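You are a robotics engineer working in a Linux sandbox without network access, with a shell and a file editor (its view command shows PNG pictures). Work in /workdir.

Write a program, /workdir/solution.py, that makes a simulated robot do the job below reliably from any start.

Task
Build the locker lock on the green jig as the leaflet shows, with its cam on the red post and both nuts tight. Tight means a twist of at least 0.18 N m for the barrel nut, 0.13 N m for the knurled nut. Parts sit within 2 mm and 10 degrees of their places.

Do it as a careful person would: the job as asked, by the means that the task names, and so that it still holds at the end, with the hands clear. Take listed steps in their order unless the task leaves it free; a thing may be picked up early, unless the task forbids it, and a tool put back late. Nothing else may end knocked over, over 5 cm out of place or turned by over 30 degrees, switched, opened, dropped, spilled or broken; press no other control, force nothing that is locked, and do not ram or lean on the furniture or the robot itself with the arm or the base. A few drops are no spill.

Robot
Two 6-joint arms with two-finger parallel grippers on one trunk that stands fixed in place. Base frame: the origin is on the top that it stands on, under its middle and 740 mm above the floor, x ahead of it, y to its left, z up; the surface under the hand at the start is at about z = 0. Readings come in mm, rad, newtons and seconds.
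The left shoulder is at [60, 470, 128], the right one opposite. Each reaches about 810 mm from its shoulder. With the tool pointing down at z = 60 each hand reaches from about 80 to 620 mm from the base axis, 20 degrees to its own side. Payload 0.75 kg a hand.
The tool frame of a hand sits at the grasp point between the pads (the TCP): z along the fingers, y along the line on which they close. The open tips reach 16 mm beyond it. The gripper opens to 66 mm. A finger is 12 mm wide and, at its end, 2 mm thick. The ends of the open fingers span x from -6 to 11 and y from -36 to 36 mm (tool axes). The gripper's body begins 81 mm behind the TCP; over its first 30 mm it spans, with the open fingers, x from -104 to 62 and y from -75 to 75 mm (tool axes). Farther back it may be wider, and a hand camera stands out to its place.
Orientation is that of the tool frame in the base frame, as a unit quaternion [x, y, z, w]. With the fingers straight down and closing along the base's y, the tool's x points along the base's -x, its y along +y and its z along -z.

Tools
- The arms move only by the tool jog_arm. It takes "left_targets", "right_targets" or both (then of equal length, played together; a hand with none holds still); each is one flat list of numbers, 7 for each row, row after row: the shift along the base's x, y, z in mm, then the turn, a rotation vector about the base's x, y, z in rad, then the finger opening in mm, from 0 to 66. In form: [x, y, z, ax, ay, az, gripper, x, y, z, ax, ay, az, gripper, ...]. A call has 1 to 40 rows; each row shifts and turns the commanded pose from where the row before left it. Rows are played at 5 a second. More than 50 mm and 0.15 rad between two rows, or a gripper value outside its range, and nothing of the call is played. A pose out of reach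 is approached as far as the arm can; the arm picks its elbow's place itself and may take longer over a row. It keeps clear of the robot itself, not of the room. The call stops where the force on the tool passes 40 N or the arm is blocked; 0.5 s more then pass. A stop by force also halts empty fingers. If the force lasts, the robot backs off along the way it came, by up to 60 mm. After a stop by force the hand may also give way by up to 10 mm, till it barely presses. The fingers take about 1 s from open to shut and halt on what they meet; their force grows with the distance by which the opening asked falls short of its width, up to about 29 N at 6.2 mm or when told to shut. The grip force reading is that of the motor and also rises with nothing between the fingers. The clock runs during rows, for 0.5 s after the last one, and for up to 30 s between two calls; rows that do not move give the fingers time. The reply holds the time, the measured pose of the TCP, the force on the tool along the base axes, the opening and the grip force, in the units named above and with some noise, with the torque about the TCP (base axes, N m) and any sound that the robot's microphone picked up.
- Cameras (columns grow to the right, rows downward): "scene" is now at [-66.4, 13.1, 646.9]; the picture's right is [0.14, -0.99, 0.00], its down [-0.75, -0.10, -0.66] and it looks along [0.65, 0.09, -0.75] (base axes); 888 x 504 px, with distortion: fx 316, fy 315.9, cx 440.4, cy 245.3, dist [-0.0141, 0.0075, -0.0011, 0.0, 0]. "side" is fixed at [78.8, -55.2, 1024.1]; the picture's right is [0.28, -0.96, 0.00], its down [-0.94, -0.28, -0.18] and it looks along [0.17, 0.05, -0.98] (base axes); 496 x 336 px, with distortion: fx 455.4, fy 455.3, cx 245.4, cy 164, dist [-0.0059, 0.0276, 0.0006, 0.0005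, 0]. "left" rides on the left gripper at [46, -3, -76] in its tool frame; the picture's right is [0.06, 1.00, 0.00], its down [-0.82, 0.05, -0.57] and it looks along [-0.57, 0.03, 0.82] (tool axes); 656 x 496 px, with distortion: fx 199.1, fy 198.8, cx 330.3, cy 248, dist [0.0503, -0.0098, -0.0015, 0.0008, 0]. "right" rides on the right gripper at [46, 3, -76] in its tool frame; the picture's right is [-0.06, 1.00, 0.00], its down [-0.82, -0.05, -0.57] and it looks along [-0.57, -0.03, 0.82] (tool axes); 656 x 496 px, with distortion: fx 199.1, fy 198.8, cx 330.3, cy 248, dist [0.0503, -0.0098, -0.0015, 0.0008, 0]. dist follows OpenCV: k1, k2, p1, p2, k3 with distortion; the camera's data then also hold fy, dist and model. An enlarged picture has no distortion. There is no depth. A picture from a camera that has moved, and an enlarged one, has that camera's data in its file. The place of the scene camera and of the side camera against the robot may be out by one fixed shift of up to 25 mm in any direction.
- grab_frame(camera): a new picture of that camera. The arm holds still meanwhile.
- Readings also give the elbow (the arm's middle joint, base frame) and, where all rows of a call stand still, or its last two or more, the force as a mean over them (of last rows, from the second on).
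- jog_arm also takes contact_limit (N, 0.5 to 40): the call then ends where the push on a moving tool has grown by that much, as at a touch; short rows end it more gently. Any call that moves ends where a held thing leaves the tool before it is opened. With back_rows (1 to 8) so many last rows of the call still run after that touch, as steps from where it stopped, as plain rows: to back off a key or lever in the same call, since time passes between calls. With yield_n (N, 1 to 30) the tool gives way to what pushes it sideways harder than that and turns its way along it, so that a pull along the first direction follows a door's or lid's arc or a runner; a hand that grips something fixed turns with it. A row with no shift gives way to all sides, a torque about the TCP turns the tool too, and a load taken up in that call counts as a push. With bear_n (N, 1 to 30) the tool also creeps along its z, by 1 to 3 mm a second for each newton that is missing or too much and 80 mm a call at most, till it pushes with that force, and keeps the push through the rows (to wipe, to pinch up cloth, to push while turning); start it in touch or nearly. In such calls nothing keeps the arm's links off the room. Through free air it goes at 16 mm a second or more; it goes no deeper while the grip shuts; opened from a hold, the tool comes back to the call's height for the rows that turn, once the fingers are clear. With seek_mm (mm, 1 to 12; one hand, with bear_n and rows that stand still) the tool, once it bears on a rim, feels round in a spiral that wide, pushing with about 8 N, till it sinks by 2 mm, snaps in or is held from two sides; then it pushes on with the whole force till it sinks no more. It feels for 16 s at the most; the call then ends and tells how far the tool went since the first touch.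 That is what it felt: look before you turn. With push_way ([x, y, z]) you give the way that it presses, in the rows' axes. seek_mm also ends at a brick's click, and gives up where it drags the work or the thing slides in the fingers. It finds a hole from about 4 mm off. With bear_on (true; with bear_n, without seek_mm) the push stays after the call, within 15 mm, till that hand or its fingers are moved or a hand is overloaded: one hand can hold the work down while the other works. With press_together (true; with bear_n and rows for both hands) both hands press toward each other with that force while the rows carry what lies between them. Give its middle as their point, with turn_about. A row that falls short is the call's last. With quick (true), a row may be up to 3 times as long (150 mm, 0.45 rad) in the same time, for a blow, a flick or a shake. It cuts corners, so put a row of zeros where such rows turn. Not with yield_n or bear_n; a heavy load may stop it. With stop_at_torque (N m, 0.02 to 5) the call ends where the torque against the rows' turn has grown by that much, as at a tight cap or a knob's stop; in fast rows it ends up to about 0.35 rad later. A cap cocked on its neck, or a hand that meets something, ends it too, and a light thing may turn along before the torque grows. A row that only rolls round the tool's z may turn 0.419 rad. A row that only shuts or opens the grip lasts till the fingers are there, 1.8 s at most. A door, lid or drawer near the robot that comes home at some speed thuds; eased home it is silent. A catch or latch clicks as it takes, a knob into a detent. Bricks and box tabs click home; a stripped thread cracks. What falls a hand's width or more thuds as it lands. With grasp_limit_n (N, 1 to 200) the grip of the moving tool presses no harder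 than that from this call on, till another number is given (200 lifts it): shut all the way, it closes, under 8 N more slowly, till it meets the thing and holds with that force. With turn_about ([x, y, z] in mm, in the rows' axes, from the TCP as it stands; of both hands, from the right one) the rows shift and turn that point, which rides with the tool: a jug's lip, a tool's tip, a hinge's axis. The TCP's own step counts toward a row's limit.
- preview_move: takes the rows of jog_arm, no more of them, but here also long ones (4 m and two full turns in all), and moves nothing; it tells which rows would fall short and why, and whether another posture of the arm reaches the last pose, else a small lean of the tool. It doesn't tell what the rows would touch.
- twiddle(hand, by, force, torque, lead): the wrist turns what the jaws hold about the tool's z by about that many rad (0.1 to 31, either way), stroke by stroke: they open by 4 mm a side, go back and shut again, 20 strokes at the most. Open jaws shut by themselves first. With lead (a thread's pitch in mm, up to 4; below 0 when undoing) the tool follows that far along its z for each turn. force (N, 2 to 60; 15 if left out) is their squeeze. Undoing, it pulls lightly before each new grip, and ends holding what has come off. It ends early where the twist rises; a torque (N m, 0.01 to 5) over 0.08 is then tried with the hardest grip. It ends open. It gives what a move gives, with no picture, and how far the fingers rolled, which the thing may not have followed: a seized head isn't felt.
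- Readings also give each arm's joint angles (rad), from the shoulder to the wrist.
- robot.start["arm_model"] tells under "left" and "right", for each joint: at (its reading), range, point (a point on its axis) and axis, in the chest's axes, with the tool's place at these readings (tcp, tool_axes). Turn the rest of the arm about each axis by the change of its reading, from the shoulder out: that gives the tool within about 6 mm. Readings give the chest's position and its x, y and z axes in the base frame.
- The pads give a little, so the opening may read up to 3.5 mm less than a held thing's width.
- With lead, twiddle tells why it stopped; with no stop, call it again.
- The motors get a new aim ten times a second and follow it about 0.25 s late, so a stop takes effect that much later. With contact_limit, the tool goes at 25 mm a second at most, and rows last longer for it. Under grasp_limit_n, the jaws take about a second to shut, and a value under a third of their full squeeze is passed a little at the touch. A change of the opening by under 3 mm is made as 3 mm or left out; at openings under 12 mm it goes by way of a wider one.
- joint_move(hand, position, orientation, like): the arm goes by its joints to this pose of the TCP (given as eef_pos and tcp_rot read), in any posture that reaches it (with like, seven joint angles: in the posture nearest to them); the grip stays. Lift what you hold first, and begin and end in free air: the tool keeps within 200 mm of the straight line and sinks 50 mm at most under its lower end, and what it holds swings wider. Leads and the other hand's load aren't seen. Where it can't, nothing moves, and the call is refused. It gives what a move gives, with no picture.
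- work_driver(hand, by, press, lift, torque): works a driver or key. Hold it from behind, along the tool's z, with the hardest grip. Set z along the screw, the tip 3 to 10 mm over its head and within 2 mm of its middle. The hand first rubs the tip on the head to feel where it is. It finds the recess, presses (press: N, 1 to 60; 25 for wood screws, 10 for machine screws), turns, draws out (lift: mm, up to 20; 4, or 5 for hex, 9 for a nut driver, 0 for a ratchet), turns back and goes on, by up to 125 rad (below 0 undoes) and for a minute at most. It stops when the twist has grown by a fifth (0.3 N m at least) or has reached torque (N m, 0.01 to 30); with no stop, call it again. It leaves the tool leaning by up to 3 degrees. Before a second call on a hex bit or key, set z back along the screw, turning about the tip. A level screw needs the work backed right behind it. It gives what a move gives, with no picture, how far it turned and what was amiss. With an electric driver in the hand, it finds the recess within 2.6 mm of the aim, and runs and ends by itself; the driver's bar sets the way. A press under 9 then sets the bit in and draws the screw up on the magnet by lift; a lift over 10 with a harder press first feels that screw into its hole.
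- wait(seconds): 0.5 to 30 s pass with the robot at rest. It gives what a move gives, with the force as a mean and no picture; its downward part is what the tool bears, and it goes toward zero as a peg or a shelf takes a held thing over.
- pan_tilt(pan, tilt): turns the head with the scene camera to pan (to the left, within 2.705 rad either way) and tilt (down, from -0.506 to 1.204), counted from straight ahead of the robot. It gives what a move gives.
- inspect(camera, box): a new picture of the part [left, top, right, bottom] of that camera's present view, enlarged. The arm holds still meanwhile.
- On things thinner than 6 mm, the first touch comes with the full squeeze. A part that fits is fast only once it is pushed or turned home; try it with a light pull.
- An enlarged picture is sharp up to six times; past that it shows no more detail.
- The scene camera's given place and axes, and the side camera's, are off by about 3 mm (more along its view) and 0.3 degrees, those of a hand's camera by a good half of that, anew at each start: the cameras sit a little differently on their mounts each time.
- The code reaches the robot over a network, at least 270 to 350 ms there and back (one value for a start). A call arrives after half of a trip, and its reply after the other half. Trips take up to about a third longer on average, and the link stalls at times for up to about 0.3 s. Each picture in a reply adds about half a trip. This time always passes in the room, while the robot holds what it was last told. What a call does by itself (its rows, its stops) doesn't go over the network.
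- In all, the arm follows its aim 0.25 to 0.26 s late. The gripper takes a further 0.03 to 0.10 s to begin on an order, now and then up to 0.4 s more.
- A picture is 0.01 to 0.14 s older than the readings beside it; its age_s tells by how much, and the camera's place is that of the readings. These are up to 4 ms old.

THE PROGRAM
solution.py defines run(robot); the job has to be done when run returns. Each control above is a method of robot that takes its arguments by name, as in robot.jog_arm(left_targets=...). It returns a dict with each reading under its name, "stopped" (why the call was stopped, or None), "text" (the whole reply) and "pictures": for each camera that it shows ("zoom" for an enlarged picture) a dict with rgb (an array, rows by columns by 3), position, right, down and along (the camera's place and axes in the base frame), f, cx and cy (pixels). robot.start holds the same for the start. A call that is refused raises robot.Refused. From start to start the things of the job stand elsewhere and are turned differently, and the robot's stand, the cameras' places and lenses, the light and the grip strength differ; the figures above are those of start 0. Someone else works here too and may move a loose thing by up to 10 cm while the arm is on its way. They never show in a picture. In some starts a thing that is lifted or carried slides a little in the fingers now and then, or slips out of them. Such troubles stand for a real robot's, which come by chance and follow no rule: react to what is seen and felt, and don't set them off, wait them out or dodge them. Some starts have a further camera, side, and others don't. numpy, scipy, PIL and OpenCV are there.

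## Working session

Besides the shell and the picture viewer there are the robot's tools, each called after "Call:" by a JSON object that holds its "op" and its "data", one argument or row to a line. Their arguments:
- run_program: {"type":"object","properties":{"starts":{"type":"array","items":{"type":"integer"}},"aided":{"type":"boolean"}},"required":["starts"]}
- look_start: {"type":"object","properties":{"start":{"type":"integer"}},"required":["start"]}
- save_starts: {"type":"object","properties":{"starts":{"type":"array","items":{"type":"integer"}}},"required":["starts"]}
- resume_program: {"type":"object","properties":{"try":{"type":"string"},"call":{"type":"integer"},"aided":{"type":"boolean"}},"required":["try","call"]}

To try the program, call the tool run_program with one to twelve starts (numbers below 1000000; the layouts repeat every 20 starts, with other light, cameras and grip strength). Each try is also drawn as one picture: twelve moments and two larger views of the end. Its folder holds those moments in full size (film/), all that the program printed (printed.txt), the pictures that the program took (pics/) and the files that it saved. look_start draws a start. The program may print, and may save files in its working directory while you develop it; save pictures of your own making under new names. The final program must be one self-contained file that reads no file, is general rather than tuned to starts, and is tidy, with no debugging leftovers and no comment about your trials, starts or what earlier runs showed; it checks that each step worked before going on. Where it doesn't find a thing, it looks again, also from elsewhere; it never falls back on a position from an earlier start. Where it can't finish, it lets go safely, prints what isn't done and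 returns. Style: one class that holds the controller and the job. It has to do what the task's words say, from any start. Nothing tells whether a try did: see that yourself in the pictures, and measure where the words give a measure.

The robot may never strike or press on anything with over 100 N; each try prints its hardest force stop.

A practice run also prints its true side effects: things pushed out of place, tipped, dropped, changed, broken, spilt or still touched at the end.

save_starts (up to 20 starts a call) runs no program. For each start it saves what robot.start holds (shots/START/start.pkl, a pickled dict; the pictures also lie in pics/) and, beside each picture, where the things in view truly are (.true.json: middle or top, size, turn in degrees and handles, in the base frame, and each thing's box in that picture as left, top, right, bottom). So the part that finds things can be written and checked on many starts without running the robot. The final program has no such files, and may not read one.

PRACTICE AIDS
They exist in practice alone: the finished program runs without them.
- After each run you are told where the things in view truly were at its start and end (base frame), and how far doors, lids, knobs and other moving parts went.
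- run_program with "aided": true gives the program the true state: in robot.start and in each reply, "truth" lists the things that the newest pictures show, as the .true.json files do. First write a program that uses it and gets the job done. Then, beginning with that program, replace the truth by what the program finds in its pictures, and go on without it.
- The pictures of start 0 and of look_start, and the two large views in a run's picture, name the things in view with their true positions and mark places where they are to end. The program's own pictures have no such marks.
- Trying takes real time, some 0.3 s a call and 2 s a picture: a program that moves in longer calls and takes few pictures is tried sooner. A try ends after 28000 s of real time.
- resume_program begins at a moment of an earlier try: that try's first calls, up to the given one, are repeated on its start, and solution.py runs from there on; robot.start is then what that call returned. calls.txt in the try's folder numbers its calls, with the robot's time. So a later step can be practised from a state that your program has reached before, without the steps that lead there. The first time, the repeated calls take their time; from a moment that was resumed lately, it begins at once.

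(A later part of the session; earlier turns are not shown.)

Call:
{"op": "run_program", "data": {
  "starts": [13,34,35,37,38,24,25,32,29,36],
  "aided": true
}}

```text
start 13: the program ran to its end; ended at 1774 s after 840 calls; force stops 0; side effects: none; picture: runs/026_start13/film.png
truly, at the start (base frame, mm): locker plug middle [238.0, 9.0, 25.0], turned -129.0 degrees; threaded barrel middle [337.0, 0.0, 9.0], turned 132.0 degrees; door plate middle [159.0, 202.0, 21.0], turned -96.0 degrees; large washer middle [55.0, -187.0, 20.0], turned -66.0 degrees; drive washer middle [77.0, -237.0, 20.0], turned -66.0 degrees; locking cam middle [116.0, -280.0, 21.0], turned -66.0 degrees; barrel nut middle [262.0, -250.0, 4.0], turned -153.0 degrees; knurled nut middle [296.0, 150.0, 5.0], turned -179.0 degrees; leaflet middle [486.0, 24.0, 133.0], turned -89.0 degrees; locker parts board middle [186.0, 199.0, 10.0], turned -96.0 degrees; washer board middle [101.0, -227.0, 10.0], turned -66.0 degrees; sealed carton middle [570.0, -460.0, 33.0], turned -86.0 degrees
truly, at the end (base frame, mm): locker plug middle [215.0, -10.0, 45.0], turned -90.0 degrees; threaded barrel middle [215.0, -10.0, 40.0], turned 80.0 degrees; door plate middle [215.0, -10.0, 35.0], turned -91.0 degrees; large washer middle [216.0, -10.0, 38.0], turned -102.0 degrees; drive washer middle [238.0, -10.0, 9.0], turned -50.0 degrees; locking cam middle [116.0, -280.0, 21.0], turned -66.0 degrees; barrel nut middle [215.0, -10.0, 42.0], turned -23.0 degrees; knurled nut middle [296.0, 150.0, 5.0], turned -179.0 degrees; leaflet middle [486.0, 24.0, 133.0], turned -89.0 degrees; washer board middle [101.0, -227.0, 10.0], turned -66.0 degrees; sealed carton middle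 [570.0, 424.0, 98.0], turned -99.0 degrees; locker parts board middle [186.0, 199.0, 10.0], turned -96.0 degrees; sealed carton middle [570.0, 430.0, 33.0], turned -94.0 degrees
Setback: the door plate slipped out of the fingers.
Setback: the drive washer is not where it was.
Setback: the drive washer is not where it was.
Setback: there is no room to get at the drive washer.
Setback: the drive washer is not where it was.
Setback: the drive washer is not where it was.
Setback: the drive washer is not where it was.
END:

start 34: the program ran to its end; ended at 2078 s after 852 calls; force stops 0; side effects: none; picture: runs/026_start34/film.png
truly, at the start (base frame, mm): locker plug middle [350.0, 53.0, 17.0], turned 92.0 degrees; threaded barrel middle [292.0, 95.0, 9.0], turned 48.0 degrees; door plate middle [208.0, 224.0, 21.0], turned -75.0 degrees; large washer middle [220.0, -178.0, 20.0], turned -96.0 degrees; drive washer middle [214.0, -233.0, 20.0], turned -96.0 degrees; locking cam middle [228.0, -289.0, 21.0], turned -96.0 degrees; barrel nut middle [122.0, -258.0, 4.0], turned 52.0 degrees; knurled nut middle [237.0, -31.0, 13.0], turned 170.0 degrees; leaflet middle [493.0, -76.0, 133.0], turned -94.0 degrees; locker parts board middle [235.0, 231.0, 10.0], turned -75.0 degrees; washer board middle [240.0, -235.0, 10.0], turned -96.0 degrees; sealed carton middle [570.0, 424.0, 98.0], turned -99.0 degrees
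truly, at the end (base frame, mm): locker plug middle [215.0, -10.0, 45.0], turned 89.0 degrees; threaded barrel middle [215.0, -10.0, 40.0], turned 80.0 degrees; door plate middle [215.0, -10.0, 35.0], turned -91.0 degrees; large washer middle [215.0, -10.0, 38.0], turned -86.0 degrees; drive washer middle [238.0, -13.0, 9.0], turned -60.0 degrees; locking cam middle [228.0, -289.0, 21.0], turned -96.0 degrees; barrel nut middle [215.0, -10.0, 42.0], turned -22.0 degrees; knurled nut middle [79.0, -128.0, 5.0], turned -145.0 degrees; locker parts board middle [235.0, 231.0, 10.0], turned -75.0 degrees; leaflet middle [493.0, -76.0, 133.0], turned -94.0 degrees; sealed carton middle [570.0, -460.0, 33.0], turned -86.0 degrees; washer board middle [240.0, -235.0, 10.0], turned -96.0 degrees; sealed carton middle [570.0, -775.0, 33.0], turned -94.0 degrees
Setback: the drive washer is not where it was.
Setback: the drive washer is not where it was.
Setback: the drive washer does not come into the open.
Setback: the drive washer does not come into the open.
Setback: the drive washer does not come into the open.
Setback: the drive washer is not where it was.
Setback: the drive washer is not where it was.
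END:

start 35: the program ran to its end; ended at 2241 s after 1360 calls; force stops 0; side effects: cl plug is still touched; cl stop is still touched; picture: runs/026_start35/film.png
truly, at the start (base frame, mm): locker plug middle [276.0, 93.0, 17.0], turned 146.0 degrees; threaded barrel middle [251.0, 41.0, 9.0], turned 86.0 degrees; door plate middle [166.0, 245.0, 21.0], turned -59.0 degrees; large washer middle [177.0, -97.0, 20.0], turned -108.0 degrees; drive washer middle [160.0, -149.0, 20.0], turned -108.0 degrees; locking cam middle [161.0, -207.0, 21.0], turned -108.0 degrees; barrel nut middle [91.0, -341.0, 4.0], turned -174.0 degrees; knurled nut middle [151.0, 129.0, 5.0], turned -11.0 degrees; leaflet middle [443.0, 158.0, 133.0], turned -89.0 degrees; washer board middle [185.0, -157.0, 10.0], turned -108.0 degrees; locker parts board middle [190.0, 260.0, 10.0], turned -59.0 degrees; sealed carton middle [520.0, -410.0, 33.0], turned -86.0 degrees; sealed carton middle [520.0, 474.0, 98.0], turned -99.0 degrees
truly, at the end (base frame, mm): locker plug middle [168.0, 40.0, 47.0], turned 90.0 degrees; threaded barrel middle [167.0, 40.0, 43.0], turned -98.0 degrees; door plate middle [165.0, 40.0, 39.0], turned -90.0 degrees; large washer middle [166.0, 40.0, 41.0], turned 178.0 degrees; drive washer middle [155.0, 42.0, 60.0], turned -90.0 degrees; locking cam middle [161.0, -207.0, 21.0], turned -108.0 degrees; barrel nut middle [167.0, 40.0, 45.0], turned -82.0 degrees; knurled nut middle [151.0, 129.0, 5.0], turned -11.0 degrees; sealed carton middle [520.0, 474.0, 98.0], turned -99.0 degrees; washer board middle [185.0, -157.0, 10.0], turned -108.0 degrees; locker parts board middle [190.0, 260.0, 10.0], turned -59.0 degrees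; sealed carton middle [520.0, 480.0, 33.0], turned -94.0 degrees; leaflet middle [443.0, 158.0, 133.0], turned -89.0 degrees
Setback: the plug is not where it was.
Setback: the large washer is not where it was.
Setback: the large washer is not where it was.
Setback: the large washer is not where it was.
Setback: the large washer is nowhere to be seen.
Setback: the drive washer does not go on.
END:

start 37: the program ran to its end; ended at 1761 s after 948 calls; force stops 0; side effects: none; picture: runs/026_start37/film.png
truly, at the start (base frame, mm): locker plug middle [117.0, 144.0, 17.0], turned -47.0 degrees; threaded barrel middle [388.0, 263.0, 14.0], turned 162.0 degrees; door plate middle [299.0, 233.0, 21.0], turned -77.0 degrees; large washer middle [275.0, -163.0, 20.0], turned -64.0 degrees; drive washer middle [299.0, -212.0, 20.0], turned -64.0 degrees; locking cam middle [341.0, -253.0, 21.0], turned -64.0 degrees; barrel nut middle [401.0, 85.0, 4.0], turned -77.0 degrees; knurled nut middle [179.0, 65.0, 5.0], turned 109.0 degrees; washer board middle [323.0, -200.0, 10.0], turned -64.0 degrees; locker parts board middle [327.0, 239.0, 10.0], turned -77.0 degrees; leaflet middle [551.0, 96.0, 133.0], turned -86.0 degrees
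truly, at the end (base frame, mm): locker plug middle [265.0, 40.0, 46.0], turned -93.0 degrees; threaded barrel middle [265.0, 40.0, 40.0], turned -99.0 degrees; door plate middle [265.0, 40.0, 35.0], turned -90.0 degrees; large washer middle [265.0, 40.0, 38.0], turned -50.0 degrees; drive washer middle [265.0, 40.0, 50.0], turned -94.0 degrees; locking cam middle [288.0, 40.0, 52.0], turned -90.0 degrees; barrel nut middle [265.0, 40.0, 42.0], turned 37.0 degrees; knurled nut middle [265.0, 40.0, 58.0], turned -91.0 degrees; sealed carton middle [620.0, 474.0, 98.0], turned -99.0 degrees; locker parts board middle [327.0, 240.0, 10.0], turned -76.0 degrees; sealed carton middle [620.0, 480.0, 33.0], turned -94.0 degrees; sealed carton middle [620.0, -410.0, 33.0], turned -86.0 degrees; washer board middle [323.0, -200.0, 10.0], turned -64.0 degrees; sealed carton middle [620.0, -725.0, 33.0], turned -94.0 degrees; leaflet middle [551.0, 96.0, 133.0], turned -86.0 degrees
Setback: the barrel is not where it was.
Setback: the barrel is not where it was.
The lock is built.

start 38: the program ran to its end; ended at 1046 s after 609 calls; force stops 0; side effects: none; picture: runs/026_start38/film.png
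truly, at the start (base frame, mm): locker plug middle [225.0, 116.0, 8.0], turned -97.0 degrees; threaded barrel middle [421.0, -28.0, 9.0], turned -17.0 degrees; door plate middle [138.0, 226.0, 21.0], turned -110.0 degrees; large washer middle [222.0, -77.0, 20.0], turned -93.0 degrees; drive washer middle [219.0, -132.0, 20.0], turned -93.0 degrees; locking cam middle [235.0, -188.0, 21.0], turned -93.0 degrees; barrel nut middle [316.0, -290.0, 4.0], turned -135.0 degrees; knurled nut middle [339.0, -61.0, 5.0], turned 173.0 degrees; washer board middle [245.0, -133.0, 10.0], turned -93.0 degrees; locker parts board middle [164.0, 217.0, 10.0], turned -110.0 degrees; leaflet middle [573.0, 13.0, 133.0], turned -91.0 degrees; sealed carton middle [620.0, -410.0, 33.0], turned -86.0 degrees
truly, at the end (base frame, mm): locker plug middle [265.0, 40.0, 46.0], turned -93.0 degrees; threaded barrel middle [265.0, 40.0, 40.0], turned -98.0 degrees; door plate middle [265.0, 40.0, 35.0], turned -90.0 degrees; large washer middle [265.0, 41.0, 38.0], turned -165.0 degrees; drive washer middle [265.0, 40.0, 50.0], turned -94.0 degrees; locking cam middle [287.0, 40.0, 52.0], turned -91.0 degrees; barrel nut middle [265.0, 40.0, 42.0], turned 40.0 degrees; knurled nut middle [265.0, 40.0, 58.0], turned -58.0 degrees; sealed carton middle [620.0, 474.0, 98.0], turned -99.0 degrees; sealed carton middle [620.0, 480.0, 33.0], turned -94.0 degrees; sealed carton middle [620.0, -410.0, 33.0], turned -86.0 degrees; locker parts board middle [164.0, 217.0, 10.0], turned -110.0 degrees; washer board middle [245.0, -136.0, 10.0], turned -93.0 degrees; sealed carton middle [620.0, -725.0, 33.0], turned -94.0 degrees
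Setback: targets must be a list of 7 to 280 entries.
The lock is built.

start 24: the program ran to its end; ended at 1389 s after 1307 calls; force stops 0; side effects: cl thumb is still touched; picture: runs/026_start24/film.png
truly, at the start (base frame, mm): locker plug middle [16.0, 181.0, 17.0], turned 164.0 degrees; threaded barrel middle [80.0, 347.0, 15.0], turned -20.0 degrees; door plate middle [91.0, 253.0, 21.0], turned -93.0 degrees; large washer middle [110.0, -120.0, 20.0], turned -90.0 degrees; drive washer middle [110.0, -175.0, 20.0], turned -90.0 degrees; locking cam middle [128.0, -230.0, 21.0], turned -90.0 degrees; barrel nut middle [188.0, -49.0, 4.0], turned -29.0 degrees; knurled nut middle [-18.0, -135.0, 5.0], turned -27.0 degrees; sealed carton middle [470.0, -410.0, 33.0], turned -86.0 degrees; sealed carton middle [470.0, 474.0, 98.0], turned -99.0 degrees; sealed carton middle [470.0, 480.0, 33.0], turned -94.0 degrees; sealed carton middle [470.0, -725.0, 33.0], turned -94.0 degrees; leaflet middle [353.0, 105.0, 133.0], turned -94.0 degrees; locker parts board middle [119.0, 251.0, 10.0], turned -93.0 degrees; washer board middle [136.0, -175.0, 10.0], turned -90.0 degrees
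truly, at the end (base frame, mm): locker plug middle [115.0, 40.0, 45.0], turned -90.0 degrees; threaded barrel middle [115.0, 40.0, 40.0], turned 80.0 degrees; door plate middle [115.0, 40.0, 35.0], turned -91.0 degrees; large washer middle [115.0, 40.0, 38.0], turned -32.0 degrees; drive washer middle [115.0, 40.0, 50.0], turned -90.0 degrees; locking cam middle [138.0, 40.0, 52.0], turned -90.0 degrees; barrel nut middle [115.0, 40.0, 42.0], turned 38.0 degrees; knurled nut middle [-1.0, -141.0, 47.0], turned -45.0 degrees; sealed carton middle [470.0, 474.0, 98.0], turned -99.0 degrees; washer board middle [136.0, -177.0, 10.0], turned -90.0 degrees; sealed carton middle [470.0, 480.0, 33.0], turned -94.0 degrees; locker parts board middle [119.0, 251.0, 10.0], turned -93.0 degrees; leaflet middle [353.0, 105.0, 133.0], turned -94.0 degrees
Setback: the barrel slipped out of the fingers.
Setback: the door plate slipped out of the fingers.
Setback: there is no room to turn the knurled nut.
Setback: there is no room to turn the knurled nut.
Setback: there is no room to turn the knurled nut.
Setback: there is no room to turn the knurled nut.
Setback: there is no room to turn the knurled nut.
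END:

start 25: the program ran to its end; ended at 3963 s after 1554 calls; force stops 0; side effects: none; picture: runs/026_start25/film.png
truly, at the start (base frame, mm): locker plug middle [214.0, 135.0, 27.0], turned 72.0 degrees; threaded barrel middle [190.0, 356.0, 9.0], turned -141.0 degrees; door plate middle [151.0, 161.0, 21.0], turned -90.0 degrees; large washer middle [179.0, -179.0, 20.0], turned -93.0 degrees; drive washer middle [176.0, -234.0, 20.0], turned -93.0 degrees; locking cam middle [191.0, -290.0, 21.0], turned -93.0 degrees; barrel nut middle [247.0, -115.0, 4.0], turned 87.0 degrees; knurled nut middle [-9.0, -120.0, 5.0], turned -150.0 degrees; leaflet middle [430.0, 77.0, 133.0], turned -101.0 degrees; washer board middle [202.0, -236.0, 10.0], turned -93.0 degrees; locker parts board middle [179.0, 161.0, 10.0], turned -90.0 degrees; sealed carton middle [520.0, 424.0, 98.0], turned -99.0 degrees; sealed carton middle [520.0, 430.0, 33.0], turned -94.0 degrees; sealed carton middle [520.0, -460.0, 33.0], turned -86.0 degrees
truly, at the end (base frame, mm): locker plug middle [165.0, -10.0, 45.0], turned 85.0 degrees; threaded barrel middle [165.0, -10.0, 40.0], turned -98.0 degrees; door plate middle [165.0, -10.0, 35.0], turned -90.0 degrees; large washer middle [165.0, -10.0, 38.0], turned -107.0 degrees; drive washer middle [165.0, -10.0, 50.0], turned 81.0 degrees; locking cam middle [188.0, -14.0, 52.0], turned 81.0 degrees; barrel nut middle [165.0, -10.0, 42.0], turned -131.0 degrees; knurled nut middle [165.0, -10.0, 58.0], turned -54.0 degrees; locker parts board middle [179.0, 161.0, 10.0], turned -90.0 degrees; sealed carton middle [520.0, 424.0, 98.0], turned -99.0 degrees; sealed carton middle [520.0, 430.0, 33.0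], turned -94.0 degrees; washer board middle [202.0, -236.0, 10.0], turned -93.0 degrees; leaflet middle [433.0, 78.0, 133.0], turned -101.0 degrees
Setback: the drive washer does not come into the open.
Setback: the knurled nut is not where it was.
Setback: the knurled nut does not get tight.
Setback: the knurled nut does not get tight.
Setback: the knurled nut does not get tight.
Setback: the knurled nut is not straight in the lock.
Setback: the knurled nut does not get tight.
END:

start 32: the program ran to its end; ended at 1238 s after 960 calls; force stops 0; side effects: none; picture: runs/026_start32/film.png
truly, at the start (base frame, mm): locker plug middle [227.0, 200.0, 17.0], turned 42.0 degrees; threaded barrel middle [166.0, 340.0, 14.0], turned -13.0 degrees; door plate middle [72.0, 281.0, 21.0], turned -119.0 degrees; large washer middle [99.0, -83.0, 20.0], turned -97.0 degrees; drive washer middle [93.0, -138.0, 20.0], turned -97.0 degrees; locking cam middle [105.0, -195.0, 21.0], turned -97.0 degrees; barrel nut middle [-5.0, -166.0, 4.0], turned -57.0 degrees; knurled nut middle [72.0, -334.0, 5.0], turned -86.0 degrees; sealed carton middle [470.0, -410.0, 33.0], turned -86.0 degrees; sealed carton middle [470.0, 474.0, 98.0], turned -99.0 degrees; sealed carton middle [470.0, 480.0, 33.0], turned -94.0 degrees; sealed carton middle [470.0, -725.0, 33.0], turned -94.0 degrees; locker parts board middle [97.0, 268.0, 10.0], turned -119.0 degrees; leaflet middle [403.0, 55.0, 133.0], turned -93.0 degrees
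truly, at the end (base frame, mm): locker plug middle [115.0, 40.0, 46.0], turned 87.0 degrees; threaded barrel middle [115.0, 40.0, 40.0], turned 81.0 degrees; door plate middle [115.0, 40.0, 35.0], turned -90.0 degrees; large washer middle [115.0, 39.0, 38.0], turned -98.0 degrees; drive washer middle [115.0, 40.0, 50.0], turned -96.0 degrees; locking cam middle [137.0, 39.0, 52.0], turned -92.0 degrees; barrel nut middle [115.0, 40.0, 42.0], turned 39.0 degrees; knurled nut middle [115.0, 40.0, 58.0], turned 17.0 degrees; sealed carton middle [470.0, 474.0, 98.0], turned -99.0 degrees; sealed carton middle [470.0, 480.0, 33.0], turned -94.0 degrees; sealed carton middle [470.0, -410.0, 33.0], turned -86.0 degrees; sealed carton middle [470.0, -725.0, 33.0], turned -94.0 degrees; locker parts board middle [97.0, 268.0, 10.0], turned -119.0 degrees; leaflet middle [403.0, 55.0, 133.0], turned -93.0 degrees; washer board middle [119.0, -142.0, 10.0], turned -97.0 degrees
Setback: there is no room to turn the barrel nut.
The lock is built.

start 29: the program ran to its end; ended at 2006 s after 983 calls; force stops 2, the hardest at 40 N; side effects: none; picture: runs/026_start29/film.png
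truly, at the start (base frame, mm): locker plug middle [209.0, 322.0, 8.0], turned 67.0 degrees; threaded barrel middle [283.0, 45.0, 15.0], turned -128.0 degrees; door plate middle [242.0, 200.0, 21.0], turned -54.0 degrees; large washer middle [119.0, -116.0, 20.0], turned -104.0 degrees; drive washer middle [105.0, -169.0, 20.0], turned -104.0 degrees; locking cam middle [110.0, -227.0, 21.0], turned -104.0 degrees; barrel nut middle [128.0, -168.0, 14.0], turned 136.0 degrees; knurled nut middle [298.0, -382.0, 5.0], turned -83.0 degrees; leaflet middle [493.0, -97.0, 133.0], turned -93.0 degrees; locker parts board middle [265.0, 216.0, 10.0], turned -54.0 degrees; washer board middle [130.0, -175.0, 10.0], turned -104.0 degrees; sealed carton middle [570.0, 424.0, 98.0], turned -99.0 degrees; sealed carton middle [570.0, 430.0, 33.0], turned -94.0 degrees
truly, at the end (base frame, mm): locker plug middle [215.0, -10.0, 46.0], turned -93.0 degrees; threaded barrel middle [215.0, -10.0, 40.0], turned 81.0 degrees; door plate middle [215.0, -10.0, 35.0], turned -90.0 degrees; large washer middle [215.0, -10.0, 38.0], turned 45.0 degrees; drive washer middle [215.0, -10.0, 50.0], turned -96.0 degrees; locking cam middle [238.0, -10.0, 52.0], turned -90.0 degrees; barrel nut middle [215.0, -10.0, 42.0], turned -78.0 degrees; knurled nut middle [215.0, -10.0, 58.0], turned 140.0 degrees; sealed carton middle [570.0, 424.0, 98.0], turned -99.0 degrees; sealed carton middle [570.0, -460.0, 33.0], turned -86.0 degrees; sealed carton middle [570.0, 430.0, 33.0], turned -94.0 degrees; locker parts board middle [265.0, 216.0, 10.0], turned -54.0 degrees; sealed carton middle [570.0, -775.0, 33.0], turned -94.0 degrees; washer board middle [130.0, -175.0, 10.0], turned -104.0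 degrees; leaflet middle [493.0, -97.0, 133.0], turned -93.0 degrees
Setback: the left arm did not get there: stopped in row 1 (left hand): the force on the to
Setback: the barrel is not where it was.
Setback: the barrel is not where it was.
Setback: the right arm did not get there: stopped in row 10 (right hand): the force on the
The lock is built.

start 36: the program ran to its end; ended at 1310 s after 648 calls; force stops 0; side effects: none; picture: runs/026_start36/film.png
truly, at the start (base frame, mm): locker plug middle [349.0, 94.0, 17.0], turned 71.0 degrees; threaded barrel middle [368.0, -171.0, 9.0], turned -136.0 degrees; door plate middle [126.0, 157.0, 21.0], turned -78.0 degrees; large washer middle [218.0, -140.0, 20.0], turned -86.0 degrees; drive washer middle [222.0, -195.0, 20.0], turned -86.0 degrees; locking cam middle [244.0, -249.0, 21.0], turned -86.0 degrees; barrel nut middle [151.0, -151.0, 4.0], turned 40.0 degrees; knurled nut middle [357.0, -246.0, 5.0], turned -51.0 degrees; washer board middle [248.0, -193.0, 10.0], turned -86.0 degrees; leaflet middle [525.0, -74.0, 133.0], turned -88.0 degrees; locker parts board middle [154.0, 163.0, 10.0], turned -78.0 degrees; sealed carton middle [570.0, 424.0, 98.0], turned -99.0 degrees; sealed carton middle [570.0, -460.0, 33.0], turned -86.0 degrees; sealed carton middle [570.0, 430.0, 33.0], turned -94.0 degrees
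truly, at the end (base frame, mm): locker plug middle [215.0, -10.0, 46.0], turned 87.0 degrees; threaded barrel middle [215.0, -10.0, 40.0], turned 81.0 degrees; door plate middle [215.0, -10.0, 35.0], turned -90.0 degrees; large washer middle [216.0, -10.0, 38.0], turned -75.0 degrees; drive washer middle [215.0, -10.0, 50.0], turned -3.0 degrees; locking cam middle [238.0, -10.0, 52.0], turned -90.0 degrees; barrel nut middle [215.0, -10.0, 42.0], turned 159.0 degrees; knurled nut middle [215.0, -10.0, 58.0], turned 153.0 degrees; sealed carton middle [570.0, 424.0, 98.0], turned -99.0 degrees; sealed carton middle [570.0, -460.0, 33.0], turned -86.0 degrees; sealed carton middle [570.0, 430.0, 33.0], turned -94.0 degrees; washer board middle [243.0, -194.0, 10.0], turned -86.0 degrees; sealed carton middle [570.0, -775.0, 33.0], turned -94.0 degrees; locker parts board middle [154.0, 163.0, 10.0], turned -78.0 degrees; leaflet middle [525.0, -74.0, 133.0], turned -88.0 degrees
The lock is built.
```

```bash
cd /workdir; grep -B8 "TROUBLE targets" runs/026_start38/debug.txt | cut -c1-200 | tail -5;  grep -A12 "TROUBLE targets" runs/026_start38/debug.txt | grep -E "line|Refused" | cut -c1-100; n=$(grep -m1 "no room to turn" runs/026_start24/debug.txt | sed -E 's/\[([0-9]+).*/\1/'); tools/g 026_start24 $((n-32)) $n | cut -c1-210 | sed -n '1,4p;10,12p;20,22p;30,34p'
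```

```text
[370]   steer [   0.   -5.   21.    0.  -30. -357.] [ -0.  -2.  11.   0. -10.  -1.] [-0.02 -0.67 -2.41  0.07  0.13  0.06]
[371]   steer [ 0. -4.  0.  0. -2.  0.] [ 0.  4. -1. -1.  3. -3.] [ 0.12 -0.84 -1.96  0.01  0.06  0.26]
[372]   steer [ 1. -4.  0.  0. -2.  0.] [ 1.  3. -1.  0.  2.  3.] [-0.81 -0.06 -1.08  0.14  0.03  0.18]
[373] gripped 26.60 [-1.11 -0.22 -0.98  0.2   0.11  0.41]
[375] TROUBLE targets must be a list of 7 to 280 entries
  File "solution.py", line 1776, in persist
  File "solution.py", line 1727, in mount
  File "solution.py", line 1643, in screw
  File "solution.py", line 831, in roll
[961] width 20.50 [-0.1 -0.8 0.3 0.7 0.3 -0.2]
[963] again knurled nut 0.49 [-133.8 -175.1 39.6] yaw 0.1 lean [0.3 -0.3] [-0.0 0.1 -0.2 0.3 0.2 -0.]
[964] PREVIEW 6 right hand would fall short: row 1, 2, 3, 4, 5, 6 (row 1: the arm would meet the robot's body; short by 4.0 mm and 0.017 rad; another posture of the arm reaches the last pose
[965] PREVIEW 6 right hand would fall short: row 1, 2, 3, 4, 5, 6 (row 1: the arm would meet the robot's body; short by 6.0 mm and 0.017 rad; another posture of the arm reaches the last pose
[971] PREVIEW 6 right hand would fall short: row 1, 2, 3, 4, 5, 6 (row 1: the arm would meet the robot's body; short by 10.0 mm and 0.035 rad; another posture of the arm reaches the last pos
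[972] PREVIEW 6 right hand would fall short: row 1, 2, 3, 4, 5, 6 (row 1: the arm would meet the robot's body; short by 10.0 mm and 0.035 rad; another posture of the arm reaches the last pos
[973] PREVIEW 6 right hand would fall short: row 1, 2, 3, 4, 5, 6 (row 1: the arm would meet the robot's body; short by 10.0 mm and 0.035 rad; another posture of the arm reaches the last pos
[981] PREVIEW 6 right hand would fall short: row 1, 2, 3, 4, 5, 6 (row 1: the arm would meet the robot's body; short by 8.0 mm and 0.087 rad; another posture of the arm reaches the last pose
[982] PREVIEW 6 right hand would fall short: row 1, 2, 3, 4, 5, 6 (row 1: the arm would meet the robot's body; short by 8.0 mm and 0.105 rad; another posture of the arm reaches the last pose
[983] PREVIEW 6 right hand would fall short: row 1, 2, 3, 4, 5, 6 (row 1: the arm would meet the robot's body; short by 9.0 mm and 0.122 rad; another posture of the arm reaches the last pose
[991] PREVIEW 6 right hand would fall short: row 1, 2, 3, 4, 5, 6 (row 1: the arm would meet the robot's body; short by 9.0 mm and 0.192 rad; another posture of the arm reaches the last pose
[992] PREVIEW 6 right hand would fall short: row 2, 3, 4, 5, 6 (row 2: the arm would meet the robot's body; short by 27.0 mm and 0.541 rad; another posture of the arm reaches the last pose)
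[992] TROUBLE there is no room to turn the knurled nut
[992] DUMP t992 clock 1140.70
```

```bash
cd /workdir; wc -l src/*; ls runs | tail -30
```

```text
  251 src/a_geom.py
  156 src/b_models.py
  278 src/c_vision.py
   41 src/d_arm.py
  194 src/e_class.py
  286 src/f_plan.py
  602 src/g_job.py
 1808 total
024_start10
024_start11
024_start2
024_start4
024_start6
024_start7
024_start8
024_start9
025_start12
025_start13
025_start14
025_start15
025_start17
025_start18
025_start19
025_start2
025_start3
025_start4
025_start5
025_start7
026_start13
026_start24
026_start25
026_start29
026_start32
026_start34
026_start35
026_start36
026_start37
026_start38
```

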